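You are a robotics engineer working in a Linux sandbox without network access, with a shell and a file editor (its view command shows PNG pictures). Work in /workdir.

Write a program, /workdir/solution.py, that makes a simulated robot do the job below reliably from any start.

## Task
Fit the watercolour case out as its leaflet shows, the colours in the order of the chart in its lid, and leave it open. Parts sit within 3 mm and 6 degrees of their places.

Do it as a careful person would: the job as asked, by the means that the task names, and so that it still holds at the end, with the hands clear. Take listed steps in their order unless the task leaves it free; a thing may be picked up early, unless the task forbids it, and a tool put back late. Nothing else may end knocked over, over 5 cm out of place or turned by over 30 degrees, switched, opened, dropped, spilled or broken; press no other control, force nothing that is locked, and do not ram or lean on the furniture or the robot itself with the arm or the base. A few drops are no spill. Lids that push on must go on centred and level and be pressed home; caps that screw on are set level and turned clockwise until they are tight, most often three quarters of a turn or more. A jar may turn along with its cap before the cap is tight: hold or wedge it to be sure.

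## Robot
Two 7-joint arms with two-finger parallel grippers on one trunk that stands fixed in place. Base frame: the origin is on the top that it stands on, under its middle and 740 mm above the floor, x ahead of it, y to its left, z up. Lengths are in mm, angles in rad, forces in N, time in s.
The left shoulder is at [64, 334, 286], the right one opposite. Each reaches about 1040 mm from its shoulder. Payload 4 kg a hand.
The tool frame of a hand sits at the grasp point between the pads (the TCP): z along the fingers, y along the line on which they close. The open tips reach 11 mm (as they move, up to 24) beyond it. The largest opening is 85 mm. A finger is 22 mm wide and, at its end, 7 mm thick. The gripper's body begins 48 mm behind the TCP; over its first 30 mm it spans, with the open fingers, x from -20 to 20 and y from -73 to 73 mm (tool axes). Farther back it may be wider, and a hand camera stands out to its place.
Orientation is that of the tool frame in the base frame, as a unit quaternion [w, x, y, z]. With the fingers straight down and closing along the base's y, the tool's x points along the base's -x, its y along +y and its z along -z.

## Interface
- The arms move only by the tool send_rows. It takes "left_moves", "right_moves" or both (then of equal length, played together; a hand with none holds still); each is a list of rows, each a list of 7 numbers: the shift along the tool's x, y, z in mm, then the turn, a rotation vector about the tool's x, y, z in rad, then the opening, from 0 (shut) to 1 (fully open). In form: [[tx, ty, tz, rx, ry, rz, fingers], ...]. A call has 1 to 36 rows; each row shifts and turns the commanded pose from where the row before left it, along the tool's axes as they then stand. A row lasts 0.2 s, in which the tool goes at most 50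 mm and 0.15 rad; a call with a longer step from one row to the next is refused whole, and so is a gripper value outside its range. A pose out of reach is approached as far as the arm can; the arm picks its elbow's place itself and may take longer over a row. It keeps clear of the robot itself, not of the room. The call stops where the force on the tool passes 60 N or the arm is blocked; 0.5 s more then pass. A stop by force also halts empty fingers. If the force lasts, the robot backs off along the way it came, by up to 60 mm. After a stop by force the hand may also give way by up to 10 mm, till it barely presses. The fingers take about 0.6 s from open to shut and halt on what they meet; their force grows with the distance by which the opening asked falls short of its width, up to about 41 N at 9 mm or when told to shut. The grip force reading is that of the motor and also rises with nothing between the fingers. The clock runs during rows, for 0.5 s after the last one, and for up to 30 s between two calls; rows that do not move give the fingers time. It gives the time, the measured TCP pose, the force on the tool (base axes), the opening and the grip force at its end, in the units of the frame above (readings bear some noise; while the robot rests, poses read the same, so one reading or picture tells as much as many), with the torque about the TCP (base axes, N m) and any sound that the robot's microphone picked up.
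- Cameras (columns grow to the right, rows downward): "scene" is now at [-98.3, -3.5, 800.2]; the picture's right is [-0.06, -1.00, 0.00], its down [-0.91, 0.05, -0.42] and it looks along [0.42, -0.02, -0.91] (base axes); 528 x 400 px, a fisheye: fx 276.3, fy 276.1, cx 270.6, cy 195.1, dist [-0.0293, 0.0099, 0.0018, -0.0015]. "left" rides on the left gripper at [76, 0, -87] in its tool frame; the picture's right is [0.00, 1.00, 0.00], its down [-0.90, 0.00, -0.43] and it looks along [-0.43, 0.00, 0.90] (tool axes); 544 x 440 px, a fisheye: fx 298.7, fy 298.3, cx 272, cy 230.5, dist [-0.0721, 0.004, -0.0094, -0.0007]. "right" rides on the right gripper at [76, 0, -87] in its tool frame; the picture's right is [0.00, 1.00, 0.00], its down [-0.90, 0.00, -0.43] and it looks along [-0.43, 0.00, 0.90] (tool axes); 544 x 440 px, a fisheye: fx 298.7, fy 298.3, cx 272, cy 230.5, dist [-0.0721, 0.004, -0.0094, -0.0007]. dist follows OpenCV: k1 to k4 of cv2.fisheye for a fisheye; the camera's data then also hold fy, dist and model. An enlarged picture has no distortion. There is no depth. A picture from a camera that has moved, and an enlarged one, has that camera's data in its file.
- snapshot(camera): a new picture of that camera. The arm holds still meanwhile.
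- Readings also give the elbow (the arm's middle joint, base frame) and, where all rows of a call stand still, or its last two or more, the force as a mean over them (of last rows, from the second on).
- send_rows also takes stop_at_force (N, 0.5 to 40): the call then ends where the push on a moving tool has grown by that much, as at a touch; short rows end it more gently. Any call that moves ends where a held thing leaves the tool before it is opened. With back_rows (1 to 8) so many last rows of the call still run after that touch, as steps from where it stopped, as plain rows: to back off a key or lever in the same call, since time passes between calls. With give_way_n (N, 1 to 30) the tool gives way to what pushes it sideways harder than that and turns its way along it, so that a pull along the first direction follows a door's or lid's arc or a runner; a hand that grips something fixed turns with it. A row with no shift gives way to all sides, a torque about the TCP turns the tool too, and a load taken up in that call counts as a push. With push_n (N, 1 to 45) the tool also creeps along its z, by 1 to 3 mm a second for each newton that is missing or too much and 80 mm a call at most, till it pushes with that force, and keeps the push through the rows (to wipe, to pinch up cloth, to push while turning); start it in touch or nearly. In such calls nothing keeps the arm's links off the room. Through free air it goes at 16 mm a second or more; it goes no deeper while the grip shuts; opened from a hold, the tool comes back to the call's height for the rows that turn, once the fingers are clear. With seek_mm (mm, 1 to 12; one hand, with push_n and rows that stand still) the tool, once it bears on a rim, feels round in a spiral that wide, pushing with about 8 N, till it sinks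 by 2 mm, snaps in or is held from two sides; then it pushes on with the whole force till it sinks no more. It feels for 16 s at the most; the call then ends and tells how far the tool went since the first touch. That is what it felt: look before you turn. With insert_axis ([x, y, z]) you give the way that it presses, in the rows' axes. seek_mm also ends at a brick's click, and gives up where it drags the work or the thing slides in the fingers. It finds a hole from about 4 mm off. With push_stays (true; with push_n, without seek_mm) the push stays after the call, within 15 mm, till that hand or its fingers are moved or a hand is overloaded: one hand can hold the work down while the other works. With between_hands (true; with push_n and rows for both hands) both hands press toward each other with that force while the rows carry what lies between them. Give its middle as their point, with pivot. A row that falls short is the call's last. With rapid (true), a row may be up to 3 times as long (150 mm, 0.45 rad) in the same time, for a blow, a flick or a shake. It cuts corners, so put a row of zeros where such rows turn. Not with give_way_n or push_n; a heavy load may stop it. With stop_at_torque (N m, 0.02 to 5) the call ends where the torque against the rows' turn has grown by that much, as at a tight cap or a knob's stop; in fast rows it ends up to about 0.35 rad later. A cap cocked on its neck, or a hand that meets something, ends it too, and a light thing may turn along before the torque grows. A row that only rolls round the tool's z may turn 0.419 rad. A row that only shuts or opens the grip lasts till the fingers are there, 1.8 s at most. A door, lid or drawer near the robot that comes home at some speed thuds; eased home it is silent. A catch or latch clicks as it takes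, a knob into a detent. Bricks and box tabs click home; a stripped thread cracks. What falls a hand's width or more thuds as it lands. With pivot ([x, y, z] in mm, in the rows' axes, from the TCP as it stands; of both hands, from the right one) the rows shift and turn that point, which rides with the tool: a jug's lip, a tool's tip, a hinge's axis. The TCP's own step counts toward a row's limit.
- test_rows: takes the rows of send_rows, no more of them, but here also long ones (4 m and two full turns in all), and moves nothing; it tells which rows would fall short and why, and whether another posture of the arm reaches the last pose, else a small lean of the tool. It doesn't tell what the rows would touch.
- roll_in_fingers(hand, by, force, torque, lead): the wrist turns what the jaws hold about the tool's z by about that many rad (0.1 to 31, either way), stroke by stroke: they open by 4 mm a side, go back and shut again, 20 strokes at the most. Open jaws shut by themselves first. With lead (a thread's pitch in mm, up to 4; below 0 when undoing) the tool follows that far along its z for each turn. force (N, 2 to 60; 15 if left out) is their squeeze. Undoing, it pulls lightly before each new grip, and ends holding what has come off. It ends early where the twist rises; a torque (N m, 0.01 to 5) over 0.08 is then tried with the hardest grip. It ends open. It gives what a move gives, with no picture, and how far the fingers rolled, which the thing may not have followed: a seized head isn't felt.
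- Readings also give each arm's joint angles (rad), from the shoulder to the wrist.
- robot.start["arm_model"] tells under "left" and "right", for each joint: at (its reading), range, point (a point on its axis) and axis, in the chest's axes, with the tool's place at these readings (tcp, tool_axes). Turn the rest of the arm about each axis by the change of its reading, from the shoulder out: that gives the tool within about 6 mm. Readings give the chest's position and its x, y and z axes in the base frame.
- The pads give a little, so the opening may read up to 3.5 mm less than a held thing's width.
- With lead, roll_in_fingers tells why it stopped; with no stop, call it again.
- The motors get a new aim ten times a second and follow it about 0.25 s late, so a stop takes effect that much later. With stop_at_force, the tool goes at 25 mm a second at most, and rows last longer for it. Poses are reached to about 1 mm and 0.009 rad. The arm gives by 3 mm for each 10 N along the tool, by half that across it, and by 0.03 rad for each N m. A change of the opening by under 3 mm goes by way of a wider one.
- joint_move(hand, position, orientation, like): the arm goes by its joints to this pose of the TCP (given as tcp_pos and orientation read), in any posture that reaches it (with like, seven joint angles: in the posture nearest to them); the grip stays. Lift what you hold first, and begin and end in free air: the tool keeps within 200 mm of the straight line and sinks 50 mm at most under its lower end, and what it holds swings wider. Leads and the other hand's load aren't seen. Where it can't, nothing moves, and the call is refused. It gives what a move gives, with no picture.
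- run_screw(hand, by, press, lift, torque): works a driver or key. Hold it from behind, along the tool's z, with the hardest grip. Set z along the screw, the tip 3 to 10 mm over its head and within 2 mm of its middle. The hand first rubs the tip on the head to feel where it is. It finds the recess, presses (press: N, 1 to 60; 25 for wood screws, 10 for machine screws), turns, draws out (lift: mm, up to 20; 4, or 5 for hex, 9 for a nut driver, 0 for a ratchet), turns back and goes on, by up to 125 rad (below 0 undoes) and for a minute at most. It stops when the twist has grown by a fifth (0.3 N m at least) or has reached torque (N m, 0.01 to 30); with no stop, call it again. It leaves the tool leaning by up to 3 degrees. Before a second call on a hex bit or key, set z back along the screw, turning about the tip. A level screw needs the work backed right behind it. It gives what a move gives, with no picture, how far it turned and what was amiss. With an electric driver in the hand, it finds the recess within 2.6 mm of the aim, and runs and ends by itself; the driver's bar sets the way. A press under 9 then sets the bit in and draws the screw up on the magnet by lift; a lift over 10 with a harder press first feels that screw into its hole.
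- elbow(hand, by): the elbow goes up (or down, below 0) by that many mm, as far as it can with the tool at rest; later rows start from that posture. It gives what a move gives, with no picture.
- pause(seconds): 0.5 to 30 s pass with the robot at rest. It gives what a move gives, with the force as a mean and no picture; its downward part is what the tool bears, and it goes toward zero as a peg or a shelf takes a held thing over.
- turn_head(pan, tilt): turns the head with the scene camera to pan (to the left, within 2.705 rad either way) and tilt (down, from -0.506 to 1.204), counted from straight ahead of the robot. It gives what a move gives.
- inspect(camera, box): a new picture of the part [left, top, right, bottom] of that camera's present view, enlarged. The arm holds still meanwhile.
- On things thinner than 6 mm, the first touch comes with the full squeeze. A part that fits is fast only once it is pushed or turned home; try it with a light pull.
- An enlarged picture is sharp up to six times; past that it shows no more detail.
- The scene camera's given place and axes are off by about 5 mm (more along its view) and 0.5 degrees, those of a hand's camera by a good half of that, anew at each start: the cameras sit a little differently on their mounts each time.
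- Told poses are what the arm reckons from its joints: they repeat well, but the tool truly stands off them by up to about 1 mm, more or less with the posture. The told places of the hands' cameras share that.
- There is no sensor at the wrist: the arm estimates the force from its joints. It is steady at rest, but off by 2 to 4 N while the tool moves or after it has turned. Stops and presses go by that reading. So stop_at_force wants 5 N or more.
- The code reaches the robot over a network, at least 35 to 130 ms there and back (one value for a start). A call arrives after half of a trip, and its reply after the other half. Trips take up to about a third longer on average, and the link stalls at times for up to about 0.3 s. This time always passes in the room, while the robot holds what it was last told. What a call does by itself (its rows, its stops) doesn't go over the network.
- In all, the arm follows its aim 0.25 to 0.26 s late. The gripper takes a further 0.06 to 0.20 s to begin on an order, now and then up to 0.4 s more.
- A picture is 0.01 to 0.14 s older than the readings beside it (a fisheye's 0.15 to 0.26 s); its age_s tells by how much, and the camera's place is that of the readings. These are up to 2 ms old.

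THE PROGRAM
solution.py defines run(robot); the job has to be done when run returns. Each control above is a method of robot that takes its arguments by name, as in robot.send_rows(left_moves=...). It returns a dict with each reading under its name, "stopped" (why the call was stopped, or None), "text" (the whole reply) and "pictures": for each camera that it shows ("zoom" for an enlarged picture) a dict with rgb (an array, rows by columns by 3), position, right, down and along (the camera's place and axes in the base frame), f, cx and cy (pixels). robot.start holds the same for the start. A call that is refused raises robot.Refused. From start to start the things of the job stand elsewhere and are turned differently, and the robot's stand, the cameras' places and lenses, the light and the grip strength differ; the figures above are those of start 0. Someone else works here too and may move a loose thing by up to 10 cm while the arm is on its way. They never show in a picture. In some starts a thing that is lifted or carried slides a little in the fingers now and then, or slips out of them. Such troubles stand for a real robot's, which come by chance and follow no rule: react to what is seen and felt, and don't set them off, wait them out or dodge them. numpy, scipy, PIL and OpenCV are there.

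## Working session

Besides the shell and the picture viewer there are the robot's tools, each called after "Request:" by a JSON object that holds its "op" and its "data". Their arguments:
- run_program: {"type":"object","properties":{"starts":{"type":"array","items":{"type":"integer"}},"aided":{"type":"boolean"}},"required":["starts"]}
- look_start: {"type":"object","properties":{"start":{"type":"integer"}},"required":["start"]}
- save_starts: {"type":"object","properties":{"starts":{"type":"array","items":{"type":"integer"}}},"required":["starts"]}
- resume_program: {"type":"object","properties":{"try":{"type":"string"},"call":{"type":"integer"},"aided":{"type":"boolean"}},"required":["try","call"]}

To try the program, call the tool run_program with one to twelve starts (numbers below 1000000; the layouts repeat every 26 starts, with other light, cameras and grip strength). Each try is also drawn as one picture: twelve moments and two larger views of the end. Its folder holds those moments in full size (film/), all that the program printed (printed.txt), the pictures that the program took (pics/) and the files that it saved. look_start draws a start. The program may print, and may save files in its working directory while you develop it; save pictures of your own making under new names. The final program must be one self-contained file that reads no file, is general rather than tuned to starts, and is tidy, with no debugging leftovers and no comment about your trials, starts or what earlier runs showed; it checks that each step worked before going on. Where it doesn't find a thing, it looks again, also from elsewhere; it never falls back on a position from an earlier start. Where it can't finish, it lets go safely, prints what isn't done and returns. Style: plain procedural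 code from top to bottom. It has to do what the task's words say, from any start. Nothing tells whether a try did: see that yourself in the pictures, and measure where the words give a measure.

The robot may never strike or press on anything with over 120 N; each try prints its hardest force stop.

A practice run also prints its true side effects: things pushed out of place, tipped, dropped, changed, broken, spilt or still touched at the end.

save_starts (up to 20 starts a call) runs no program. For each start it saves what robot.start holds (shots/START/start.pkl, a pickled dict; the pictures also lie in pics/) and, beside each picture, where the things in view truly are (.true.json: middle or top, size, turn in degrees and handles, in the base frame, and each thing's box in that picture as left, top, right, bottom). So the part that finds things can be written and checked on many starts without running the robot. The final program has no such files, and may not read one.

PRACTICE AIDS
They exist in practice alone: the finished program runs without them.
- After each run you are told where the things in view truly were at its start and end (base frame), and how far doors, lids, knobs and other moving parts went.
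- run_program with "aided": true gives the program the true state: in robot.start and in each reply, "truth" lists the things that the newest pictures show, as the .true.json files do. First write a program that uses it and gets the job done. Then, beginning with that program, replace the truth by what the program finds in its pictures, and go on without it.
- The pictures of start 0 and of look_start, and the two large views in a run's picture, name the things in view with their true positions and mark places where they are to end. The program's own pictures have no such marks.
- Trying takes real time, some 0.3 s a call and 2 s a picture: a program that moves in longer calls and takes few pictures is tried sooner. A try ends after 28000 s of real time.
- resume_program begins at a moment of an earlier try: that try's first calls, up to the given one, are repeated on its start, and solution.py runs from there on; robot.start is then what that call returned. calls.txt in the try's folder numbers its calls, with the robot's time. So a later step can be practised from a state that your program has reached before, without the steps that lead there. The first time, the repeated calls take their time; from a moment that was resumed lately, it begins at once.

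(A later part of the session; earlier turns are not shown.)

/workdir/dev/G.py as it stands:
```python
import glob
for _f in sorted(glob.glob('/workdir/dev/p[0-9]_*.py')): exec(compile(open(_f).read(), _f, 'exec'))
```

```bash
cd /workdir/dev; cat p2_find.py
```

```text
# ---------------------------------------------------------------- finding things from above
def marks_of(kind, T, view, with_foot=True):
    """The edges of a thing at this pose. Its foot doesn't show once it is in a pocket."""
    if kind == "case":
        return case_marks([])
    if kind == "rail":
        return rail_marks(with_foot)
    if kind == "block":
        return block_marks(with_foot)
    return brush_marks(T, view) if kind == "brush" else cup_marks(kind, with_foot)


def looks_like(kind, colours, spread, usual):
    """Whether these colours, in a picture of this usual brightness, can be the middle of the kind."""
    red, green, blue = np.moveaxis(colours, -1, 0) + 3
    brightness = colours.mean(-1) / usual
    saturation = np.ptp(colours, axis=-1) / (colours.max(-1) + 3)
    return {"case": brightness > 0,
            "rail": (saturation < 0.3) & (brightness < 1.05),
            "block": (saturation > 0.24) & (spread < 0.045),
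            "dipper": (blue < 0.45 * red) & (blue < 0.62 * green) & (green > 0.45 * red) & (green < red),
            "well": (saturation < 0.25) & (brightness > 0.95),
            "brush": (green < 0.78 * red) & (blue > 0.88 * green) & (blue < red)}[kind]


def plan_of(view, balance=1.0):
    """The view as a plan in cells of 2 mm: colours, and how plain an edge faces each of twelve ways."""
    eye, axis = view["pose"][:3, 3], view["pose"][:3, 2]
    steps = np.arange(-260.0, 260.0)
    grid = eye + axis * (PLAN_HEIGHT - eye[2]) / axis[2] + steps[:, None, None] * X + steps[None, :, None] * Y
    colours = sample(view["rgb"].astype(np.float32), project(view, grid.reshape(-1, 3)).reshape(520, 520, 2))
    colours *= np.float32(balance)
    seen = in_sight(view, grid[::2, ::2].reshape(-1, 3)).reshape(260, 260)
    gx, gy = (gaussian_filter(np.sqrt(colours + 8), (1.1, 1.1, 0), order) for order in ((1, 0, 0), (0, 1, 0)))
    xx, xy, yy = (gx * gx).mean(2), (gx * gy).mean(2), (gy * gy).mean(2)
    across = [np.sqrt(np.abs(xx * np.cos(a) ** 2 + xy * np.sin(2 * a) + yy * np.sin(a) ** 2))
              for a in np.arange(12) * np.pi / 12]
    plain = [np.maximum(across[i] - across[i - 6], 0) for i in range(12)]
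    edges = np.array([maximum_filter(p / (p + 0.2), 3)[::2, ::2] * seen for p in plain], np.float32)
    colours = gaussian_filter(colours, (1.5, 1.5, 0))[::2, ::2]
    mean = cv2.blur(colours, (7, 7))
    spread = np.sqrt(np.abs(cv2.blur(colours ** 2, (7, 7)) - mean ** 2).sum(2)) / (np.linalg.norm(mean, axis=2) + 30)
    return SimpleNamespace(edges=edges, colours=cv2.blur(colours, (3, 3)), spread=spread, seen=seen, eye=eye,
                           usual=np.median(colours[seen].mean(1)), corner=grid[0, 0, :2])


def outline_matches(plan, kind):
    """The places at which the kind's outline lies on the plan's edges, around a colour that suits it."""
    marks = marks_of(kind, np.eye(4), {"pose": pose((0, 0, 1000))})
    marks = marks[marks[:, 3, 2] > 0.5]
    marks = marks[::max(1, len(marks) // 70)]
    height = PLAN_HEIGHT if kind == "brush" else BOARD_TOP + HEIGHT[kind]
    scale = (plan.eye[2] - PLAN_HEIGHT) / (plan.eye[2] - height)
    lever = np.linalg.norm(marks[:, 0], axis=1).max()
    pad, size = int(lever * scale / 2) + 2, len(plan.seen)
    edges = np.pad(plan.edges, ((0, 0), (pad, pad), (pad, pad)))
    best, best_yaw = np.zeros((2, size, size), np.float32)
    for yaw in np.arange(0, max(SYMMETRY[kind], 1e-3), 2.5 / lever):
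        offsets = np.rint(apply(flat_pose(0, 0, 0, yaw), marks[:, 0])[:, :2] * scale / 2).astype(int) + pad
        facing = np.rint((np.arctan2(marks[:, 1, 1], marks[:, 1, 0]) + yaw) * 12 / np.pi + 6).astype(int) % 12
        score = sum(edges[k, i:i + size, j:j + size] for (i, j), k in zip(offsets, facing)) / len(marks)
        best_yaw[score > best] = yaw
        best = np.maximum(best, score)
    best *= plan.seen & looks_like(kind, plan.colours, plan.spread, plan.usual)
    return [SimpleNamespace(kind=kind, score=best[i, j], colour=plan.colours[i, j], eye=plan.eye, pose=flat_pose(
        *(plan.eye[:2] + (plan.corner + [2 * i, 2 * j] - plan.eye[:2]) / scale), height, best_yaw[i, j]))
        for i, j in np.argwhere((best == maximum_filter(best, 11)) & (best > 0.45))]


def gap_to(kind, T, points):
    """How far these points are from the thing, seen from above; below zero inside it."""
    local = np.abs(apply(np.linalg.inv(levelled(T)), np.atleast_2d(points))[:, :2])
    if not SYMMETRY[kind]:
        return np.linalg.norm(local, axis=1) - HALF[kind][0]
    beyond = local - HALF[kind]
    return np.linalg.norm(np.maximum(beyond, 0), axis=1) + np.minimum(beyond.max(1), 0)


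def case_in(views):
    """The case's pose in these views from above, or None."""
    matches = [(m.score, i, m.pose) for i, view in enumerate(views) for m in outline_matches(plan_of(view), "case")]
    if not matches:
        return None
    _, index, rough = max(matches, key=lambda m: m[0])
    case, share = fit([views[index]], [case_marks([*RAIL_POCKETS, *CUP_POCKETS])], rough, (4, 4, 2, 0, 0, 0.04), (3, 3, 1, 0.002, 0.002, 0.1))
    return levelled(case) if share > 0.55 else None


def things_in(views, balance):
    """The parts that these views from above show, the surest first."""
    plans = [plan_of(view, balance) for view in views]
    matches = [m for plan in plans for kind in PART_KINDS for m in outline_matches(plan, kind) if m.score > 0.56]
    things = []
    for match in sorted(matches, key=lambda m: -m.score):
        rivals = [t for t in things if t.kind == match.kind or {t.kind, match.kind} <= {"block", "dipper", "well"}]
        body = apply(match.pose, np.linspace(-0.6, 0.6, 9)[:, None] * [*HALF[match.kind], 0])
        if all(gap_to(t.kind, t.pose, body).min() > 0 for t in rivals):
            things.append(match)
    return things


# ---------------------------------------------------------------- the chart
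def chart_pose(case):
    return case @ pose((HINGE_X, 0, 0), (0, -LID_ANGLE, 0)) @ pose((0, 0, CHART_BEHIND_HINGE), (np.pi, 0, 0))


def lid_box(case):
    return chart_pose(case) @ pose((74, 0, 3)), np.array([76.0, 115.0, 10.0])


def read_chart(view, case):
    """The colours of the eight swatches and of the paper; None unless the chart shows plainly."""
    chart, share = fit([view], [chart_marks()], chart_pose(case), (6, 6, 0, 0, 0.12, 0), (3, 3, 3, 0.01, 0.1, 0.01))
    if share < 0.6 or not in_sight(view, apply(chart, SWATCHES)).all():
        return None
    patch = np.array([(x, y, 0) for x in np.linspace(-10, 10, 5) for y in np.linspace(-14, 14, 5)])
    swatches = [np.median(colours_at(view, apply(chart, middle + patch)), axis=0) for middle in SWATCHES]
    paper = np.median(colours_at(view, apply(chart, [(x, y, 0) for x in (23, 76) for y in (-84, -78, 53)])), axis=0)
    return np.array(swatches), paper


def colour_gaps(these, those):
    """How unlike each of these colours is each of those. Shade and sheen count for little."""
    def tone(colours):
        red, green, blue = np.atleast_2d(colours).T
        chroma = (red - (green + blue) / 2) + 1j * (green - blue) * np.sqrt(3) / 2
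        return np.angle(chroma), np.log(np.abs(chroma) + 1)
    (hue_a, depth_a), (hue_b, depth_b) = tone(these), tone(those)
    return np.hypot(wrapped(hue_a[:, None] - hue_b) / 0.2, (depth_a[:, None] - depth_b) / 0.4)
```

```bash
cd /workdir/dev; cat p3_arm.py
```

```text
# ---------------------------------------------------------------- the arm
def read_pose(reading, hand="right"):
    w, x, y, z = reading[hand + "_orientation"]
    return pose(reading[hand + "_tcp_pos"], Rotation.from_quat([x, y, z, w]).as_rotvec())


def tool_pose(arm):
    return read_pose(arm.reading)


def width_of(arm):
    return arm.reading["right_width"]


def hand_pose(position, yaw=0.0, lean=0.0):
    """Fingers down, the camera on the side that yaw points to, the wrist leaning that way too."""
    return flat_pose(*position, yaw) @ FINGERS_DOWN @ pose(turn=(0, -lean, 0))


def camera_side(tool):
    return np.arctan2(tool[1, 0], tool[0, 0])


def rows_between(A, B, opening, pace):
    """Rows of at most pace mm each; slow rows turn slowly too."""
    shift, turn = B[:3, 3] - A[:3, 3], six(between(A, B))[3:]
    count = int(max(1, np.ceil(np.linalg.norm(shift) / pace), np.ceil(np.linalg.norm(turn) / min(0.14, pace / 50))))
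    axes = [(A @ pose(turn=turn * i / count))[:3, :3] for i in range(count)]
    return [[float(v) for v in (*(R.T @ shift / count), *(turn / count), opening)] for R in axes]


def move(arm, goals, width=None, pace=40.0, rest=1, **options):
    """Takes the tool through these poses. Gives why it stopped short, or None."""
    if width is not None:
        arm.opening = float(np.clip(width / FULL_OPENING, 0, 1))
    rows = [row for A, B in zip([tool_pose(arm)] + goals, goals) for row in rows_between(A, B, arm.opening, pace)]
    rows += [[0, 0, 0, 0, 0, 0, arm.opening]] * rest
    stopped = None
    while rows and not stopped:
        arm.reading = arm.robot.send_rows(right_moves=rows[:36], **options)
        rows, stopped = rows[36:], arm.reading["stopped"]
    return stopped


def height_of(arm):
    return arm.reading["right_tcp_pos"][2]


def rise(arm, height):
    """Goes straight up to this height of the TCP."""
    if height > height_of(arm):
        move(arm, [shifted(tool_pose(arm), Z * (height - height_of(arm)))], pace=12.0)


def lower(arm, height, pace):
    """Goes straight down to this height of the TCP, or to a touch. Gives the height that it reached."""
    stopped = move(arm, [shifted(tool_pose(arm), Z * (height - height_of(arm)))], pace=pace, stop_at_force=8.0)
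    reached = height_of(arm)
    if not stopped and reached > height + 1.2:
        move(arm, [shifted(tool_pose(arm), Z * (reached - height))], rest=0)
    return reached


def settle(arm, goal, point):
    """Nudges the tool, whose joints stick a little, until this point of it is as at the goal."""
    for _ in range(5):
        tool = tool_pose(arm)
        shift = (apply(goal, point) - apply(tool, point)) * (X + Y)
        roll = six(between(tool, goal))[5]
        if np.abs(shift).max() < 0.35 and abs(roll) < 0.0045:
            return
        shift *= np.abs(shift) >= 0.25
        roll *= abs(roll) >= 0.0045
        move(arm, [shifted(tool, 0.7 * np.clip(shift, -1.5, 1.5)) @ pose(turn=0.7 * roll * Z)], rest=0)


def travel(arm, case, goal, width=None):
    """Goes to the goal without sinking below either end, keeping in front of the lid."""
    def in_front(T):
        return shifted(T, case[:3, 0] * max(0.0, 10 - between(case, T)[0, 3]))
    here = tool_pose(arm)
    start, end = in_front(here), in_front(goal)
    turn = camera_side(end) - camera_side(start)
    halfway = pose(turn=Z * turn / 2) @ start
    halfway[:3, 3] = (start[:3, 3] + end[:3, 3]) / 2
    near = np.linalg.norm(goal[:2, 3] - here[:2, 3]) < 45 and abs(turn) < 0.3
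    return move(arm, [goal] if near else [start, halfway, end, goal], width)


def as_view(arm, picture):
    tool = tool_pose(arm)
    return {**picture, "pose": tool @ arm.mount, "tool": tool, "hidden": hand_boxes(tool, width_of(arm))}


def close_view(arm, points):
    """An enlarged picture that takes in these points."""
    lens = as_view(arm, arm.robot.start["pictures"]["right"])
    rows, columns = lens["rgb"].shape[:2]
    uv = project(lens, points)
    middle = (uv.min(0) + uv.max(0)) / 2
    half = np.clip(np.ptp(uv, axis=0).max() / 2, 46, 150)
    middle = np.clip(middle, half, np.array([columns, rows]) - half)
    box = [int(v) for v in (*(middle - half), *(middle + half))]
    return as_view(arm, arm.robot.inspect(camera="right", box=box)["pictures"]["zoom"])


def around(T, half_x, half_y):
    return apply(T, [(half_x, 0, 0), (-half_x, 0, 0), (0, half_y, 0), (0, -half_y, 0)])


def clear_left_hand(robot):
    here = read_pose(robot.start, "left")
    above = shifted(here, Z * max(0.0, 330 - here[2, 3]))
    aside = shifted(above, [450 - here[0, 3], max(0.0, 300 - here[1, 3]), 0])
    robot.send_rows(left_moves=(rows_between(here, above, 1.0, 40) + rows_between(above, aside, 1.0, 40))[:36])


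def face_the_robot(arm, goal):
    """Brings the hand to the goal, rolling the wrist through the middle of its range."""
    here = tool_pose(arm)
    position = np.array([*here[:2, 3], max(here[2, 3], 300.0)])
    yaw = camera_side(here)
    yaw = yaw - 2 * np.pi * np.round((yaw - arm.reading["right_joint angles"][6]) / (2 * np.pi))
    halfway = hand_pose((position + [*goal[:2, 3], position[2]]) / 2, yaw / 2)
    move(arm, [hand_pose(position, yaw), halfway, goal], width=FULL_OPENING)


def calibrate_camera(arm):
    """Finds how the camera truly sits, from the finger pads in its picture."""
    tool, width = tool_pose(arm), width_of(arm)
    view = close_view(arm, apply(tool, [(0, y, z) for y in (-58, 58) for z in (-30, 15)]))
    view = {**view, "pose": NOMINAL_MOUNT, "hidden": []}
    T, share = fit([view], [finger_marks(width)], np.eye(4), (9, 9, 9, 0, 0, 0), (4, 4, 4, 0.005, 0.005, 0.005))
    if share > 0.6:
        arm.mount = np.linalg.inv(T) @ NOMINAL_MOUNT
    return share > 0.6
```

```bash
cd /workdir/dev; cat p4_job.py; cat tail_log.py; cat tail_drop.py
```

```text
# ---------------------------------------------------------------- the steps of the leaflet
def leaflet_steps():
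    """Each step has its part's place in the case's frame, and where the part was last seen."""
    def step(name, kind, place, **more):
        return SimpleNamespace(name=name, kind=kind, place=place, seen=None, picked_at=None, done=False, **more)
    rails = [step(name, "rail", flat_pose(*xy, HEIGHT["rail"] - POCKET_DEPTH)) for name, xy in RAIL_POCKETS.items()]
    blocks = [step(f"colour {4 * row + i + 1} of the chart", "block",
                   rail.place @ flat_pose(0, y, HEIGHT["block"] - POCKET_DEPTH, np.pi / 2), rail=rail, swatch=4 * row + i)
              for row, rail in enumerate(rails) for i, y in enumerate(PAN_POCKETS)]
    cups = [step(kind, kind, flat_pose(*CUP_POCKETS[kind], HEIGHT[kind] - POCKET_DEPTH, yaw))
            for kind, yaw in (("dipper", 0.0), ("well", np.pi / 2))]
    return rails + blocks + cups + [step("brush", "brush", flat_pose(*BRUSH_PLACE, np.pi / 2))]


def views_from_above(arm, job, attempt):
    """Three views side by side over the work; each attempt takes them from somewhere else."""
    middle = np.array([SHOULDER[0] + 270, SHOULDER[1] + 25]) if job.case is None else job.case[:2, 3] + [15, 0]
    middle += [(0, 0), (70, -70), (30, 70), (140, 0)][attempt % 4]
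    views = []
    for side in (-190, 0, 190):
        spot = hand_pose((middle[0], middle[1] + side, 240))
        if job.case is None:
            move(arm, [spot], FULL_OPENING)
        else:
            travel(arm, job.case, spot, FULL_OPENING)
        views.append(close_view(arm, around(flat_pose(middle[0] + 15, middle[1] + side, PLAN_HEIGHT), 170, 150)))
    return views


def look_at_chart(arm, job):
    """Notes the chart's colours, with the paper as white. Gives whether it could read them."""
    corners = apply(chart_pose(job.case), [(x, y, 0) for x in (0, 150) for y in (-120, 120)])
    for distance, height, lean in ((95, 240, 0.55), (130, 210, 0.7), (70, 260, 0.45)):
        travel(arm, job.case, job.case @ hand_pose((distance, 0, height), lean=lean))
        chart = read_chart(close_view(arm, corners), job.case)
        if chart is not None:
            swatches, paper = chart
            job.balance, job.paper = paper.mean() / paper, paper.mean()
            job.swatches = swatches * job.balance
            return True
    return False


def survey(arm, job, attempt):
    """Finds the case and reads the chart, if that is still to do. Gives the parts that lie loose."""
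    views = views_from_above(arm, job, attempt)
    case = case_in(views)
    if case is None:
        return []
    job.case = case if job.case is None else shifted(case, Z * (job.case[2, 3] - case[2, 3]))
    if job.swatches is None and not look_at_chart(arm, job):
        return []
    placed = [(step.kind, job.case @ step.place) for step in job.steps if step.done]
    return [thing for thing in things_in([behind(view, [lid_box(case)]) for view in views], job.balance)
            if all(kind != thing.kind or gap_to(kind, T, thing.pose[:3, 3])[0] > -6 for kind, T in placed)]


def doubt(job, step, thing):
    """How little this thing looks like the step's part; from 5 on it is no match."""
    if thing.kind != step.kind:
        return 5.0
    unlike = colour_gaps(job.swatches[step.swatch], thing.colour)[0, 0] if step.kind == "block" else 0.0
    return min(5.0, 15 * (0.85 - thing.score) + unlike)


def examine(arm, job, thing):
    """The pose of a part that may lie on top of something and askew, from two sides; None if it isn't there.
    It lies somewhere on the line along which it was seen."""
    ray = (thing.pose[:3, 3] - thing.eye) / (thing.pose[2, 3] - thing.eye[2])
    guesses = [shifted(thing.pose, ray * lift) for lift in range(-6, 28, 6)]
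    half_x, half_y = HALF[thing.kind]
    x, y = guesses[3][:2, 3]
    views = []
    for side in (-45, 45):
        travel(arm, job.case, hand_pose((max(x, job.case[0, 3] + 15), y + side, 115)), FULL_OPENING)
        views.append(close_view(arm, np.concatenate([around(T, half_x + 16, half_y + 16) for T in guesses])))
    turns = np.minimum(0.45, [20 / half_y, 22 / half_x, 6 / max(half_x, half_y)])
    turns *= [thing.kind != "brush", True, SYMMETRY[thing.kind] > 0]
    fits = [fit(views, [marks_of(thing.kind, T, view, False) for view in views], T, (6, 6, 3, *turns),
                (5, 5, 5, *(turns + 1e-3))) for T in guesses]
    part, share = max(fits, key=lambda result: result[1])
    if share < 0.58:
        return None
    return part if tilt_of(part) > 0.04 else levelled(part)


def find_parts(arm, job, step, attempt):
    """Shares the loose parts out among the open steps, and makes sure of this step's own.
    A rail that lies on the case is in the way, so it is taken first."""
    things = survey(arm, job, attempt)
    steps = [step] + [other for other in job.steps if other is not step and not other.done]
    doubts = np.array([[doubt(job, s, thing) for thing in things] for s in steps])
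    if step.kind == "rail":
        doubts[0] -= [3.0 * (t.kind == "rail" and gap_to("case", job.case, t.pose[:3, 3])[0] < 20) for t in things]
    chosen = {i: j for i, j in zip(*linear_sum_assignment(doubts)) if doubts[i, j] < 5}
    for i, other in enumerate(steps):
        other.seen = things[chosen[i]].pose if i in chosen else None
    spare = [j for j in np.argsort(doubts[0]) if doubts[0, j] < 5 and j not in chosen.values()]
    for j in ([chosen[0]] if 0 in chosen else []) + spare[:2]:
        step.seen = examine(arm, job, things[j])
        if step.seen is not None:
            return


# ---------------------------------------------------------------- picking a part up
def room_at_lid(case, tool, width):
    lid, half = lid_box(case)
    boxes = hand_boxes(tool, width) + [(tool @ pose((0, 0, -150)), np.array([52, 52, 50])),
                                       (tool @ pose((70, 0, -95)), np.array([28, 25, 22]))]
    grid = np.stack(np.meshgrid(*[np.linspace(-1, 1, 7)] * 3), -1).reshape(-1, 3)
    points = np.concatenate([apply(between(lid, box), grid * size) for box, size in boxes])
    return (np.abs(points) - half).max(1).min()


def room_to_fold(tool):
    return np.linalg.norm(apply(tool, -WRIST_LENGTH * Z) - SHOULDER) - WRIST_FROM_SHOULDER


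def tool_for(step, part, held):
    """The tool's pose that has the part here, tipped a little where the arm can't fold far enough."""
    foot = apply(part, -HEIGHT[step.kind] * Z)
    tools = [turned(part @ np.linalg.inv(held), foot, tip * Y) for tip in np.linspace(0, 0.07, 15)]
    return next((tool for tool in tools if room_to_fold(tool) >= 0), tools[-1])


def room_for_fingers(job, step, tool):
    width = GRIPS[step.kind][2]
    tips = apply(tool, [(x, side * (width / 2 + y), tip_reach(width))
                        for x in (-11, 0, 11) for side in (-1, 1) for y in (0, 6.6)])
    others = [("case", job.case)] + [(s.kind, job.case @ s.place if s.done else s.seen)
                                     for s in job.steps if s is not step and (s.done or s.seen is not None)]
    return min([gap_to(kind, T, tips).min() for kind, T in others if T[2, 3] > tips[:, 2].min() - 1], default=50)


def choose_grip(job, step):
    """The grip that leaves the most room, here and in the case. Gives the part's pose, which may be any
    that looks the same, the tool's pose in it, and the part's pose in the closed fingers."""
    width, depth, opening, _ = GRIPS[step.kind]
    turns = np.arange(0, 2 * np.pi, np.pi if SYMMETRY[step.kind] else np.pi / 12)
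    leans = (0.0,) if step.kind == "block" else (0.0, 0.07, 0.1, 0.15, 0.25, -0.07, -0.2)
    options = []
    for turn, lean, righted in product(turns, leans, (0.0, 0.5, 1.0) if tilt_of(step.seen) > 0.04 else (0.0,)):
        own, hands = (0.0, turn) if step.kind == "brush" else (turn, 0.0)
        part = step.seen @ pose(turn=own * Z)
        stance = part @ pose(turn=righted * six(between(part, levelled(part)))[3:])
        held = np.linalg.inv(hand_pose((0, 0, 6 * abs(lean) - depth), hands, lean) @ pose(-Z * tip_reach(width)))
        tools = tool_for(step, stance, held), job.case @ step.place @ np.linalg.inv(held)
        worth = (min(room_for_fingers(job, step, tools[0]), 4)
                 + min(*(room_at_lid(job.case, tool, opening) for tool in tools), 8)
                 + 2 * min(*(room_to_fold(tool) for tool in tools), 0) + 5 * min(room_to_fold(tools[0]), 0)
                 - 30 * max(abs(camera_side(tools[0])) - 2.6, 0)
                 - 0.3 * abs(camera_side(tools[0]) - camera_side(tools[1])) + 0.5 * np.sin(camera_side(tools[1]))
                 - 5 * abs(lean) - 15 * tilt_of(between(part, tools[0] @ held)))
        options.append((worth, part, between(part, tools[0]), held))
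    return max(options, key=lambda option: option[0])[1:]


def has_its_colour(job, step, view, T):
    """Whether this block's paint, measured against its white rim, is most like its own swatch."""
    paint = apply(T, [(x, y, 0) for x in np.linspace(-8, 8, 5) for y in np.linspace(-15, 15, 7)])
    rim = apply(T, np.array(rectangle((0, 0, 0), 12.4, 19.4, "top", step=3))[:, 0])
    white = np.percentile(colours_at(view, rim).mean(1), 70)
    colour = np.median(colours_at(view, paint), axis=0) * job.balance * job.paper / white
    gaps = colour_gaps(colour, job.swatches)[0]
    return gaps[step.swatch] < gaps.min() + 1.0


def sight_part(arm, job, step, rough):
    """The pose of a part that was seen about here, from close by; None if it isn't there."""
    half_x, half_y = HALF[step.kind]
    view = close_view(arm, around(rough, half_x + 16, half_y + 16))
    turn = 4 / max(half_x, half_y) if SYMMETRY[step.kind] else 0.0
    T, share = fit([view], [marks_of(step.kind, rough, view)], rough, (7, 7, 3, 0, 0, turn),
                   (5, 5, 1.5, 0.004, 0.004, max(turn, 1e-3)))
    if share < 0.6 or (step.kind == "block" and not has_its_colour(job, step, view, T)):
        return None
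    return T


def carrying_height(job, kind, tool, part):
    """This pose of the tool, raised so that the part's underside clears all that is in the case."""
    return shifted(tool, Z * max(10.0, job.case[2, 3] + 26 + HEIGHT[kind] - part[2, 3]))


def holds(arm, step):
    return -4.5 < width_of(arm) - GRIPS[step.kind][0] < 1.5


def pick(arm, job, step):
    """Lifts the step's part. Gives whether the hand holds it."""
    width, depth, opening, _ = GRIPS[step.kind]
    rough, grip, held = choose_grip(job, step)
    travel(arm, job.case, carrying_height(job, step.kind, rough @ grip, rough), opening)
    part = sight_part(arm, job, step, rough)
    if part is None:
        return False
    step.seen, tool = part, part @ grip
    if step.picked_at is None or gap_to("case", job.case, part[:3, 3])[0] > 30:
        step.picked_at = tool
    above, near = carrying_height(job, step.kind, tool, part), shifted(tool, Z * (depth + 7))
    move(arm, [above, near], pace=15.0)
    settle(arm, near, Z * tip_reach(width))
    if lower(arm, tool[2, 3], 4.0) < tool[2, 3] + max(2.0, depth - 3.5):
        move(arm, [], max(width - 10, 0))
        arm.held = between(tool_pose(arm), tool @ held)
        if holds(arm, step):
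            rise(arm, above[2, 3])
        if holds(arm, step):
            return True
    move(arm, [], opening)
    rise(arm, above[2, 3])
    return False


# ---------------------------------------------------------------- setting a part in its place
def view_of_place(arm, job, step):
    return close_view(arm, around(job.case @ step.place, 80, 80))


def sight_place(job, step, view):
    """The pose in which this view shows the step's place; None if the case isn't where it was."""
    done = [s for s in job.steps if s.done and s is not step]
    rails = [s for s in done if s.kind == "rail"]
    posts = [(job.case @ pose((0, y, 6)), np.array([11.0, 5.0, 6.5])) for y in BRUSH_RESTS]
    view = behind(view, posts + [part_box(s.kind, job.case @ s.place) for s in done if s.kind != "rail"])
    views = [behind(view, [part_box("rail", job.case @ s.place, 0.2) for s in rails])] + [view] * len(rails)
    models = [case_marks([s.name for s in done])] + [marks_at(s.place, rail_marks(False)) for s in rails]
    height = 0.0 if rails else 1.0
    case, share = fit(views, models, job.case, (5, 5, 1.5 * height, 0, 0, 0.02),
                      (3, 3, height + 0.01, 0.003, 0.003, 0.02))
    if share < 0.45:
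        return None
    place = levelled(case @ step.place)
    if rails:
        place[2, 3] = (job.case @ step.place)[2, 3]
    job.case = place @ np.linalg.inv(step.place)
    if step.kind != "block":
        return place
    rail, _ = fit([view], [rail_marks(False)], job.case @ step.rail.place, (0.5, 0.5, 0, 0, 0, 0),
                  (0.5, 0.5, 0.1, 0.002, 0.002, 0.005))
    return levelled(rail @ between(step.rail.place, step.place))


def sight_held(arm, step, view, with_foot):
    """Finds how the part lies in the fingers now. Gives whether it shows there."""
    expected = view["tool"] @ arm.held
    part, share = fit([view], [marks_of(step.kind, expected, view, with_foot)], expected, (8, 1, 6, 0, 0.3, 0),
                      (3, 0.5, 2.5, 0.01, 0.1, 0.03 if SYMMETRY[step.kind] else 1e-3))
    if share > 0.55:
        arm.held = between(view["tool"], part)
    return share > 0.55


def let_go(arm, job, step):
    """Opens the fingers and raises them clear of all that is in the case."""
    opening = GRIPS[step.kind][3]
    move(arm, [], opening)
    arm.held = None
    rise(arm, max(height_of(arm) + 12, job.case[2, 3] + 36 + tip_reach(opening)))


def put_back(arm, job, step):
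    """Sets the held part down where it was picked up."""
    travel(arm, job.case, shifted(step.picked_at, Z * 45))
    lower(arm, step.picked_at[2, 3] - 6, 3.0)
    let_go(arm, job, step)


def lead_in(job, step, target, seat):
    """The way in for a rail, which fits closely all round. Tipped, it dips one corner into the pocket
    and slides it up to the two walls there, which then guide it as it comes level."""
    axes = job.case[:3, :2] * -np.sign(step.place[0, 3])
    corner = apply(target, -HEIGHT["rail"] * Z) + axes @ HALF["rail"]
    stages = [(-1.6, 9.5, -0.035, 0.08), (-1.6, 5.0, -0.035, 0.08), (1.4, 5.0, -0.035, 0.08),
              (1.8, 4.5, 0.0, 0.08), (2.2, 3.5, 0.0, 0.0)]
    return [shifted(turned(seat, corner, axes @ tip), axes @ (slide, slide) + height * Z)
            for slide, height, *tip in stages]


def is_down(arm, job, step, target):
    """Whether a new picture shows the held part's whole foot below the rim of its place."""
    if not (holds(arm, step) and sight_held(arm, step, view_of_place(arm, job, step), False)):
        return False
    foot = around(tool_pose(arm) @ arm.held @ pose(-HEIGHT[step.kind] * Z), *HALF[step.kind])
    return foot[:, 2].max() < target[2, 3] - HEIGHT[step.kind] + 4.4


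def lower_in(arm, job, step, target, seat):
    """Lowers the held part into its place, feeling for it if it lands on the rim. Gives whether it got down."""
    way = lead_in(job, step, target, seat) if step.kind == "rail" else [shifted(seat, Z * (POCKET_DEPTH + 2.5))]
    move(arm, [shifted(way[0], Z * 20)], pace=15.0)
    if lower(arm, way[0][2, 3], 5.0) > way[0][2, 3] + 1.8:
        return False
    settle(arm, way[0], apply(arm.held, -HEIGHT[step.kind] * Z))
    if len(way) > 1:
        move(arm, way[1:], pace=1.5, rest=0)
    lower(arm, seat[2, 3] - 1.5, 1.5)
    if is_down(arm, job, step, target):
        return True
    if step.kind == "brush" or not holds(arm, step):
        return False
    move(arm, [], push_n=9.0, seek_mm=2.0, insert_axis=[float(v) for v in -tool_pose(arm)[2, :3]])
    return is_down(arm, job, step, target)


def set_in(arm, job, step):
    """Carries the held part to its place and lowers it in. Gives whether it let go of it there."""
    target = job.case @ step.place
    above = carrying_height(job, step.kind, tool_for(step, target, arm.held), target)
    travel(arm, job.case, above)
    for _ in range(2):
        view = view_of_place(arm, job, step)
        if not (holds(arm, step) and sight_held(arm, step, view, True)):
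            break
        target = sight_place(job, step, behind(view, [part_box(step.kind, view["tool"] @ arm.held)]))
        if target is None:
            break
        if lower_in(arm, job, step, target, tool_for(step, target, arm.held)):
            let_go(arm, job, step)
            return True
        rise(arm, above[2, 3])
    if holds(arm, step):
        put_back(arm, job, step)
    arm.held = None
    return False


def sits_in_place(arm, job, step):
    """Looks from just above the step's place whether its part lies there, level and fully down."""
    view = view_of_place(arm, job, step)
    target = sight_place(job, step, behind(view, [part_box(step.kind, job.case @ step.place)]))
    if target is None:
        return False
    part, share = fit([view], [marks_of(step.kind, target, view, False)], target, (10, 3, 3, 0, 0, 0),
                      (2, 2, 2, 0.03, 0.03, 0.05 if SYMMETRY[step.kind] else 1e-3))
    off = six(between(target, part))
    return share > 0.55 and np.abs(off[:3]).max() < 2.7 and np.abs(off[3:]).max() < 0.08


def run(robot):
    arm = SimpleNamespace(robot=robot, reading=robot.start, opening=1.0, mount=NOMINAL_MOUNT, held=None)
    job = SimpleNamespace(steps=leaflet_steps(), case=None, swatches=None)
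    clear_left_hand(robot)
    face_the_robot(arm, hand_pose((SHOULDER[0] + 270, SHOULDER[1] - 165, 240)))
    calibrate_camera(arm)
    for step in job.steps:
        for attempt in range(5):
            if step.seen is None:
                find_parts(arm, job, step, attempt // 2)
            if step.seen is not None and pick(arm, job, step) and set_in(arm, job, step):
                step.done = sits_in_place(arm, job, step)
            if step.done:
                break
            step.seen = None
        if not step.done:
            break
    travel(arm, job.case, hand_pose((330, -330, 240)), FULL_OPENING)
    print("Not done:", [step.name for step in job.steps if not step.done])


# ---- dev logging
import pickle, time, sys, traceback
np.set_printoptions(suppress=True, linewidth=200, precision=2)
_LOG = []
_out = open('trace.txt', 'w')
def _say(*a):
    print(*a, file=_out, flush=True)
def _wrap(name, show):
    f = globals()[name]
    def g(*a, **k):
        r = f(*a, **k)
        try: show(r, *a, **k)
        except Exception: _say(traceback.format_exc())
        return r
    globals()[name] = g
def _s6(T): 
    return None if T is None else np.r_[T[:3, 3], six(levelled(T))[5] * 57.3, tilt_of(T) * 57.3].round(2)
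def _fit(r, views, models, expected, span, sigma):
    who = sys._getframe(2).f_code.co_name
    _LOG.append(dict(who=who, views=views, models=models, expected=expected, span=span, sigma=sigma, T=r[0], share=r[1]))
    d = six(between(expected, r[0])); d[3:] *= 57.3
    _say(f'   fit#{len(_LOG) - 1} {who} share {r[1]:.2f} d', d)
_wrap('fit', _fit)
_calls = [0]
def _move(r, arm, goals, width=None, pace=40.0, rest=1, **o):
    t = arm.reading.get('text', '')
    snd = [l for l in t.splitlines() if 'sound' in l.lower() or 'heard' in l.lower()]
    if r or o or snd or not goals:
        _say('   move', sys._getframe(2).f_code.co_name, 't', arm.reading['clock'], 'stopped', r and r[:70], 'guard' if o else '', 'tcp', np.array(arm.reading['right_tcp_pos']), 'F', np.array(arm.reading['right_force']), 'w', width_of(arm), snd)
_wrap('move', _move)
_wrap('settle', lambda r, arm, goal, point: _say('   settle', apply(goal, point) - apply(tool_pose(arm), point), round(six(between(tool_pose(arm), goal))[5], 4), 'F', np.array(arm.reading['right_force'])))
_wrap('find_parts', lambda r, arm, job, step, n: _say('SURVEY', n, _s6(job.case), [None if s.seen is None else s.seen[:3, 3].round().astype(int).tolist() for s in job.steps if not s.done]))
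_wrap('views_from_above', lambda r, *a: _LOG.append(dict(who='above', views=r)))
_wrap('choose_grip', lambda r, job, step: _say(step.name, 'grip yaw', round(camera_side(r[0] @ r[1]) * 57.3), 'lean', round(-np.arcsin(r[2][0, 2]), 2), 'off', round(tilt_of(r[1] @ r[2]), 2)))
_wrap('sight_part', lambda r, *a: _say('  part', _s6(r)))
_wrap('sight_place', lambda r, *a: _say('  place', _s6(r)))
_wrap('pick', lambda r, arm, job, step: r or print('pick failed', step.name, arm.reading['clock']))
_wrap('set_in', lambda r, arm, job, step: (_say('  set_in', r), r or getattr(globals().get('_S'), 'dropped', 0) or print('set_in failed', step.name, arm.reading['clock'])))
_wrap('sits_in_place', lambda r, arm, job, step: (_say('  sits', r), r or print('check failed', step.name, arm.reading['clock'])))
_wrap('is_down', lambda r, arm, job, step, target: (_say('   down' if r else '   FEEL not down', (around(tool_pose(arm) @ arm.held @ pose(-HEIGHT[step.kind] * Z), *HALF[step.kind])[:, 2] - target[2, 3] + HEIGHT[step.kind]).round(1)), r or print('not down', step.name, arm.reading['clock'])))
_wrap('lower', lambda r, arm, h, pace: _say('   lowered to', round(h, 1), 'short by', round(r - h, 1)))
_run = run
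def run(robot):
    try:
        _run(robot)
    finally:
        pickle.dump(_LOG, open('log.pkl', 'wb'))


# ---- drop experiment: the fingers open at a random moment of some carries
import random
_S = SimpleNamespace(armed=False, truth={}, count={}, rng=None)
_CHANCE = {"rail": 0.7, "block": 0.45, "dipper": 0.9, "well": 0.9, "brush": 0.9}
_NAMES = {"rail": "pan rail", "block": "watercolour block", "dipper": "brass dipper", "well": "mixing well", "brush": "travel brush"}
class _Robot:
    def __init__(self, robot): self._r = robot
    def __getattr__(self, name): return getattr(self._r, name)
    def inspect(self, **k):
        r = self._r.inspect(**k)
        t = r.get("truth") or []
        t = t.get("things", t) if isinstance(t, dict) else t
        _S.truth = t
        _S.seen.extend(x for x in t if isinstance(x, dict))
        return r
    def send_rows(self, **k):
        if _S.armed and "right_moves" in k:
            rows = [list(r) for r in k["right_moves"]]; n = len(rows); _S.armed = False
            at = _S.rng.randrange(max(0, n - 5), n) if _S.rng.random() < 0.7 else _S.rng.randrange(n)
            rows += [[0] * 6 + [rows[0][6]]] * 2
            for i in range(max(0, at - 1), len(rows)): rows[i] = rows[i][:6] + [1.0]
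            _say('DROP at row', at, 'of', n)
            return self._r.send_rows(right_moves=rows[:36])
        return self._r.send_rows(**k)
_set_in = set_in
def set_in(arm, job, step):
    n = _S.count[step.name] = _S.count.get(step.name, 0) + 1
    _S.armed = n == 1 and _S.rng.random() < _CHANCE[step.kind]
    _S.dropped = _S.armed
    _S.seen = []
    return _set_in(arm, job, step)
def _truths(step, job):
    out = {}
    for x in _S.seen:
        if x.get("name") == _NAMES[step.kind]: out[tuple(x["centre"])] = x
    placed = [(job.case @ s.place)[:2, 3] for s in job.steps if s.done and s.kind == step.kind]
    others = [s.seen[:2, 3] for s in job.steps if not s.done and s is not step and s.seen is not None and s.kind == step.kind]
    return [x for x in out.values() if all(np.linalg.norm(p - x["centre"][:2]) > 6 or x["centre"][2] > 30 for p in placed + others)]
def _surveyed(r, arm, job, n):
    _S.truth_now = list(_S.seen); _S.seen = []
    _LOG.append(dict(who='state', job=pickle.loads(pickle.dumps(job)), truth=_S.truth_now, things=r))
    _S.state = len(_LOG) - 1
_wrap('survey', _surveyed)
_survey = survey
def survey(*a):
    _S.seen = []
    return _survey(*a)
def _found(r, arm, job, step, n):
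    if step.name not in _S.count: return
    _S.seen = _S.truth_now; T = step.seen
    print(' ', step.name[:9], f'#{_S.state}', *[(np.round(x["centre"]).astype(int).tolist(), x["tilt"]) for x in _truths(step, job)], '->',
          None if T is None else (apply(T, -Z * HEIGHT[step.kind] / 2 * (step.kind != "brush")).round().astype(int).tolist(), round(tilt_of(T) * 57.3)))
_wrap('find_parts', _found)
_wrap('examine', lambda r, *a: _say('  examined', _s6(r)))
_run2 = run
def run(robot):
    _S.rng = random.Random(int(abs(robot.start["right_tcp_pos"][0] * 1000 + robot.start["pictures"]["right"]["f"] * 1e4)))
    _S.seen = []
    _run2(_Robot(robot))
```

```bash
cd /workdir/dev; mkdir -p ../keep/v027; cp p*.py ../keep/v027/; cat sub.py stats.py show.py tools.py m_cup3.py; ls ../runs | tail -30; df -h /workdir | tail -1
```

```text
def sub(path, pairs):
    s=open(path).read()
    for a,b in pairs:
        assert s.count(a)==1,(path,a,s.count(a))
        s=s.replace(a,b)
    open(path,'w').write(s)
"""stats.py RUNPREFIX...: margins of all fits"""
import sys,re,glob,collections,numpy as np
np.set_printoptions(suppress=True,precision=2,linewidth=200)
S=collections.defaultdict(list); short=collections.defaultdict(list)
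for pre in sys.argv[1:]:
  for d in sorted(glob.glob(f'/workdir/runs/{pre}_*')):
    kind='-'; name=''; notes=[]; ws=[]
    for l in open(d+'/trace.txt'):
        if 'grip yaw' in l:
            name=l.split(' grip')[0]; kind=next(k for k in ('rail','colour','dipper','well','brush') if k in name)
        m=re.match(r'\s+fit#(\d+) (\w+) share ([\d.]+) d \[(.*)\]',l)
        if m:
            v=np.array(m[4].split(),float); S[m[2],kind if m[2] not in('case_in',) else '-'].append((float(m[3]),v,d.split('/')[-1]+'#'+m[1]))
            if m[2]=='sight_held' and (np.abs(v[:3]).max()>1.0 or np.abs(v[3:]).max()>2): notes.append(f'HELD {name} #{m[1]} {v}')
        if 'FEEL' in l: notes.append('feel '+name.replace(' of the chart','')+' '+(re.search(r'touch: (\[.*?\])',l) or [0,''])[1])
        if 'SURVEY' in l: notes.append('survey')
    print(d.split('/')[-1],'; '.join(notes[1:]))
for k,v in sorted(S.items()):
    sh=np.array([x[0] for x in v]); D=np.array([x[1] for x in v])
    print(f'{k[0]:16s}{k[1]:7s} n={len(v):3d} share min {sh.min():.2f} ({v[sh.argmin()][2]}) med {np.median(sh):.2f} mean',D.mean(0),'max',np.abs(D).max(0))
"""show.py RUN fit#... : overlays of logged fits -> /tmp/m.png"""
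import sys; sys.path.insert(0,'/workdir/dev')
from tools import *
import G
L=pickle.load(open(f'/workdir/runs/{sys.argv[1]}/log.pkl','rb'))
ims=[];lab=[]
for a in sys.argv[2:]:
    raw=a.endswith('r'); ids=[int(x) for x in a.rstrip('r').split('+')]
    e=L[ids[0]]
    if e['who']=='above':
        for v in e['views']: ims.append(flip(bgr(v))); lab.append(a)
        continue
    im=bgr(e['views'][0]).copy()
    for k,col in zip(ids,((0,255,0),(255,255,0),(255,0,255))):
        e=L[k]
        if not raw:
            for v,m in zip(e['views'],e['models']): overlay(G,v,m,e['T'],im,col)
    ims.append(flip(im)); lab.append(f"{a} {e['who']} {e['share']:.2f}")
sheet(ims,min(3,len(ims)),labels=lab)
import sys, pickle, numpy as np, cv2
sys.path.insert(0, '/workdir/dev')
from base import project
def load(run):
    return {e['tag']: e for e in pickle.load(open(f'/workdir/runs/{run}/log.pkl', 'rb'))}
def bgr(pic): return cv2.cvtColor(np.ascontiguousarray(pic['rgb']), cv2.COLOR_RGB2BGR)
def sheet(ims, cols, path='/tmp/m.png', labels=None):
    h = max(i.shape[0] for i in ims); w = max(i.shape[1] for i in ims)
    rows = -(-len(ims) // cols)
    out = np.zeros((rows * h, cols * w, 3), np.uint8)
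    for k, i in enumerate(ims):
        if i.ndim == 2: i = cv2.cvtColor(i, cv2.COLOR_GRAY2BGR)
        out[k // cols * h:k // cols * h + i.shape[0], k % cols * w:k % cols * w + i.shape[1]] = i
        if labels: cv2.putText(out, str(labels[k]), (k % cols * w + 5, k // cols * h + 18), 0, 0.6, (0, 255, 255), 2)
    cv2.imwrite(path, out)
def flip(i): return cv2.rotate(i, cv2.ROTATE_180)
from scipy.spatial.transform import Rotation as Rot
def corrected(pic, c):
    C = np.stack([pic['right'], pic['down'], pic['along']], 1)
    q = dict(pic); q['position'] = pic['position'] + C @ c[:3]
    C = C @ Rot.from_rotvec(c[3:]).as_matrix()
    q['right'], q['down'], q['along'] = C.T
    return q
def rays(pic, uv):
    uv = np.atleast_2d(uv).astype(float)
    x = (uv[:, 0] - pic['cx']) / pic['f']; y = (uv[:, 1] - pic['cy']) / pic.get('fy', pic['f'])
    if 'dist' in pic:
        td = np.hypot(x, y) + 1e-9; th = td.copy(); k = pic['dist']
        for _ in range(12): th = td / (1 + k[0]*th**2 + k[1]*th**4 + k[2]*th**6 + k[3]*th**8)
        d = np.stack([x / td * np.sin(th), y / td * np.sin(th), np.cos(th)], 1)
    else:
        d = np.stack([x, y, np.ones_like(x)], 1); d /= np.linalg.norm(d, axis=1)[:, None]
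    return d @ np.stack([pic['right'], pic['down'], pic['along']])
def on_plane(pic, uv, z):
    d = rays(pic, uv); return pic['position'] + d * ((z - pic['position'][2]) / d[:, 2])[:, None]
def ortho(pic, x0, x1, y0, y1, z, res):
    xs = np.arange(x0, x1, res); ys = np.arange(y0, y1, res)
    X, Y = np.meshgrid(xs, ys, indexing='ij')
    uv = project(pic, np.stack([X.ravel(), Y.ravel(), np.full(X.size, z)], 1)).reshape(*X.shape, 2).astype(np.float32)
    return cv2.remap(bgr(pic), uv[..., 0], uv[..., 1], cv2.INTER_LINEAR)
def triangulate(pics, uvs):
    A = np.zeros((3, 3)); b = np.zeros(3)
    for p, uv in zip(pics, uvs):
        d = rays(p, uv)[0]; M = np.eye(3) - np.outer(d, d); A += M; b += M @ p['position']
    return np.linalg.solve(A, b)
def overlay(G, view, marks, T, im=None, col=(0, 255, 0)):
    im = bgr(view).copy() if im is None else im
    mid = G.apply(T, marks[:, 0]); half = marks[:, 1] @ T[:3, :3].T; fac = marks[:, 3] @ T[:3, :3].T
    e = view['pose'][:3, 3] - mid
    ok = ((e * fac).sum(1) > .12 * np.linalg.norm(e, axis=1)) & G.in_sight(view, mid)
    for a, b in zip(G.project(view, mid - half * .6)[ok], G.project(view, mid + half * .6)[ok]):
        cv2.line(im, tuple((a * 16).astype(int)), tuple((b * 16).astype(int)), col, 1, cv2.LINE_AA, 4)
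    return im
np.set_printoptions(suppress=True, linewidth=200, precision=3)
from tools import *
import G,glob,warnings; warnings.simplefilter('ignore')
np.set_printoptions(suppress=True,precision=2,linewidth=200)
E=[];Hd=[]
for run in sorted(glob.glob('/workdir/runs/02[01]_*'))[:16]:
    L=pickle.load(open(f'{run}/log.pkl','rb'))
    zb=np.median([e['T'][2,3] for e in L if e['who']=='sight_part' and abs(e['T'][2,3]-24)<1.5 and e['share']>.7])
    zr=np.median([e['T'][2,3] for e in L if e['who']=='sight_part' and abs(e['T'][2,3]-20)<1.5 and e['share']>.7])
    c=[e for e in L if e['who'] in('sight_part','sight_held') and e['share']>0.7 and len(e['models'][0])==96 and abs(np.abs(e['models'][0][:,0,0]).max()-20)<1]
    if len(c)>1: E.append((c[0],c[1])); Hd.append((zb,zr))
print(np.mean(Hd,0),np.std(Hd,0))
def model(p):
    return np.array(G.circle((0,0,p[1]),p[0],'top')+G.circle((0,0,p[3]),p[2],'top')+G.circle((0,0,p[5]),p[4],'floor')+G.circle((0,0,p[7]),p[6],'floor')+G.circle((0,0,p[8]),20,'foot'),float)
for p in ([19.9,-.4,18.1,0,17.7,-18.6,13.2,-22.7,-25.5],[19.9,-.7,18.0,0,17.6,-18.6,13.15,-22.7,-25.5],[19.85,-.8,17.9,0,17.6,-18.6,13.1,-22.7,-25.4],[19.9,-.9,17.9,-.1,17.6,-18.7,13.1,-22.8,-25.4]):
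    M=model(p); out=[]
    for e,h in E:
        v=e['views'][0]; T0=G.flat_pose(*e['T'][:3,3],G.camera_side(v['tool']))
        T,sh=G.fit([v],[M],T0,(1,1,1,0,0,0),(5,5,1.5,.004,.004,.001))
        T2,_=G.fit([v],[M],T,(1,1,1,0,0.02,0),(3,3,2,.01,.1,.001))
        X=h['expected']@G.between(e['T'],G.levelled(T)@G.pose(turn=(0,0,G.yaw_of(e['T'])-G.yaw_of(T))))
        T3,s3=G.fit(h['views'],[M],X,(2,1,2,0,0.05,0),(3,.5,2.5,.01,.1,.001))
        d=G.six(G.between(X,T3)); foot=G.apply(G.between(X,T3),(0,0,-26))
        out.append([*T[:3,3],sh,G.six(G.between(T,T2))[4]*57.3,d[0],d[2],d[4]*57.3,foot[0],s3])
    out=np.array(out); out[:,1]=(out[:,1]+105)%50-25
    print(p,'\n',out.mean(0),'\n',out.std(0))
021_start15
021_start16
021_start17
021_start18
021_start19
021_start20
021_start21
021_start22
021_start23
021_start25
021_start26
021_start27
022_start20
022_start21
023_start20
023_start21
023_start3
024_start20
024_start3
025_start20
025_start3
026_start0
026_start1
026_start4
026_start5
027_start1
027_start4
027_start6
027_start7
027_start8
/dev/vda        252G  4.8G   77G   6% /
```

View /workdir/start0/pics/000_scene.png

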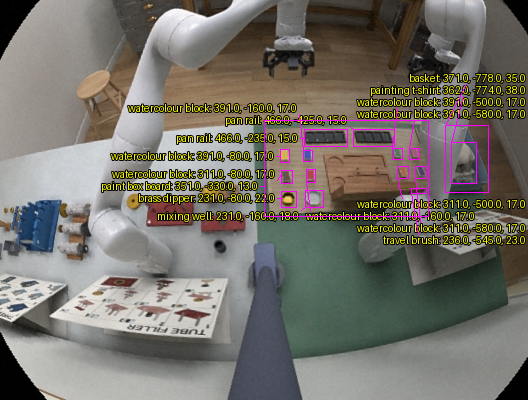

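```bash
cd /workdir/dev; for r in 027_start1 027_start4 026_start0; do echo $r; grep -n -A40 "^brush grip" ../runs/$r/trace.txt | tail -32; done
```

```text
027_start1
027_start4
487-   fit#201 case_in share 0.73 d [-0.38  1.27  0.76 -0.13 -0.09 -0.09]
488-   fit#203 examine share 0.63 d [ -9.12  -1.11   5.94   0.01 -12.37  -2.74]
489-   fit#204 examine share 0.62 d [ -7.32  -2.38   5.84  -0.   -13.02  -2.84]
490-   fit#205 examine share 0.62 d [ -5.64  -0.62  -0.14  -0.   -13.03  -2.84]
491-   fit#206 examine share 0.62 d [ -3.96   1.13  -6.12  -0.   -13.04  -2.85]
492-   fit#207 examine share 0.41 d [-4.41 -2.43 -3.1  -0.01 -3.96  2.78]
493-   fit#208 examine share 0.42 d [-2.82 -1.03 -8.37 -0.   -3.19  3.1 ]
494-  examined [ 322.32 -387.73   22.94   86.63   12.37]
495-SURVEY 0 [ 316.46 -278.33   22.02   -0.09    0.  ] [[322, -388, 23]]
496:brush grip yaw 87 lean -0.0 off 0.0
497-   fit#209 sight_part share 0.77 d [ 0.44 -3.26  4.02  0.    0.13 -0.45]
498-  part [ 325.57 -388.35   26.95   86.18   12.23]
499-   settle [ 0.01  0.11 -0.48] -0.0038 F [0.8 0.4 0.2]
500-   move lower t 654.7 stopped None guard tcp [ 325.6 -392.9   47.9] F [-0.5 -1.8  5.1] w 21.6 []
501-   lowered to 46.6 short by 1.3
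502-   move pick t 656.5 stopped None  tcp [ 325.6 -393.    48.4] F [0.3 0.1 1.3] w 11.5 []
503-   fit#210 sight_held share 0.76 d [ 0.2  -0.37  1.45  0.   -0.97 -0.25]
504-   fit#211 sight_place share 0.71 d [-0.34 -0.14 -0.    0.06  0.03 -0.33]
505-  place [ 315.92 -307.48   32.02   89.59    0.  ]
506-   move lower t 662.6 stopped None guard tcp [ 315.8 -306.6   62.1] F [-0.4 -1.1  0.9] w 11.5 []
507-   lowered to 62.0 short by 0.1
508-   settle [ 0.02  0.43 -0.18] 0.0026 F [ 0.2 -0.7  0.5]
509-   move lower t 669.0 stopped None guard tcp [ 316.  -307.4   51. ] F [-0.3 -0.4  0.1] w 11.5 []
510-   lowered to 51.0 short by -0.0
511-   fit#212 sight_held share 0.74 d [ 1.5   0.06  3.61  0.   -1.71  0.08]
512-   down [4.1 0.1 2.1 2.1]
513-   move let_go t 670.1 stopped None  tcp [ 316.1 -307.5   51.4] F [-0.3 -0.7  1.1] w 18.1 []
514-  set_in True
515-   fit#213 sight_place share 0.76 d [ 0.05  0.33 -0.    0.04  0.19  0.12]
516-  place [ 316.06 -307.16   32.02   89.71    0.  ]
517-   fit#214 sits_in_place share 0.79 d [ 0.97 -0.28  2.17 -0.05 -1.86  0.1 ]
518-  sits True
026_start0
```

```bash
cd /workdir/dev; python3 show.py 027_start4 210 210r 212 212r 214 214r; grep -A14 "^brush grip" ../runs/021_start25/trace.txt
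```

```text
(no output)
```

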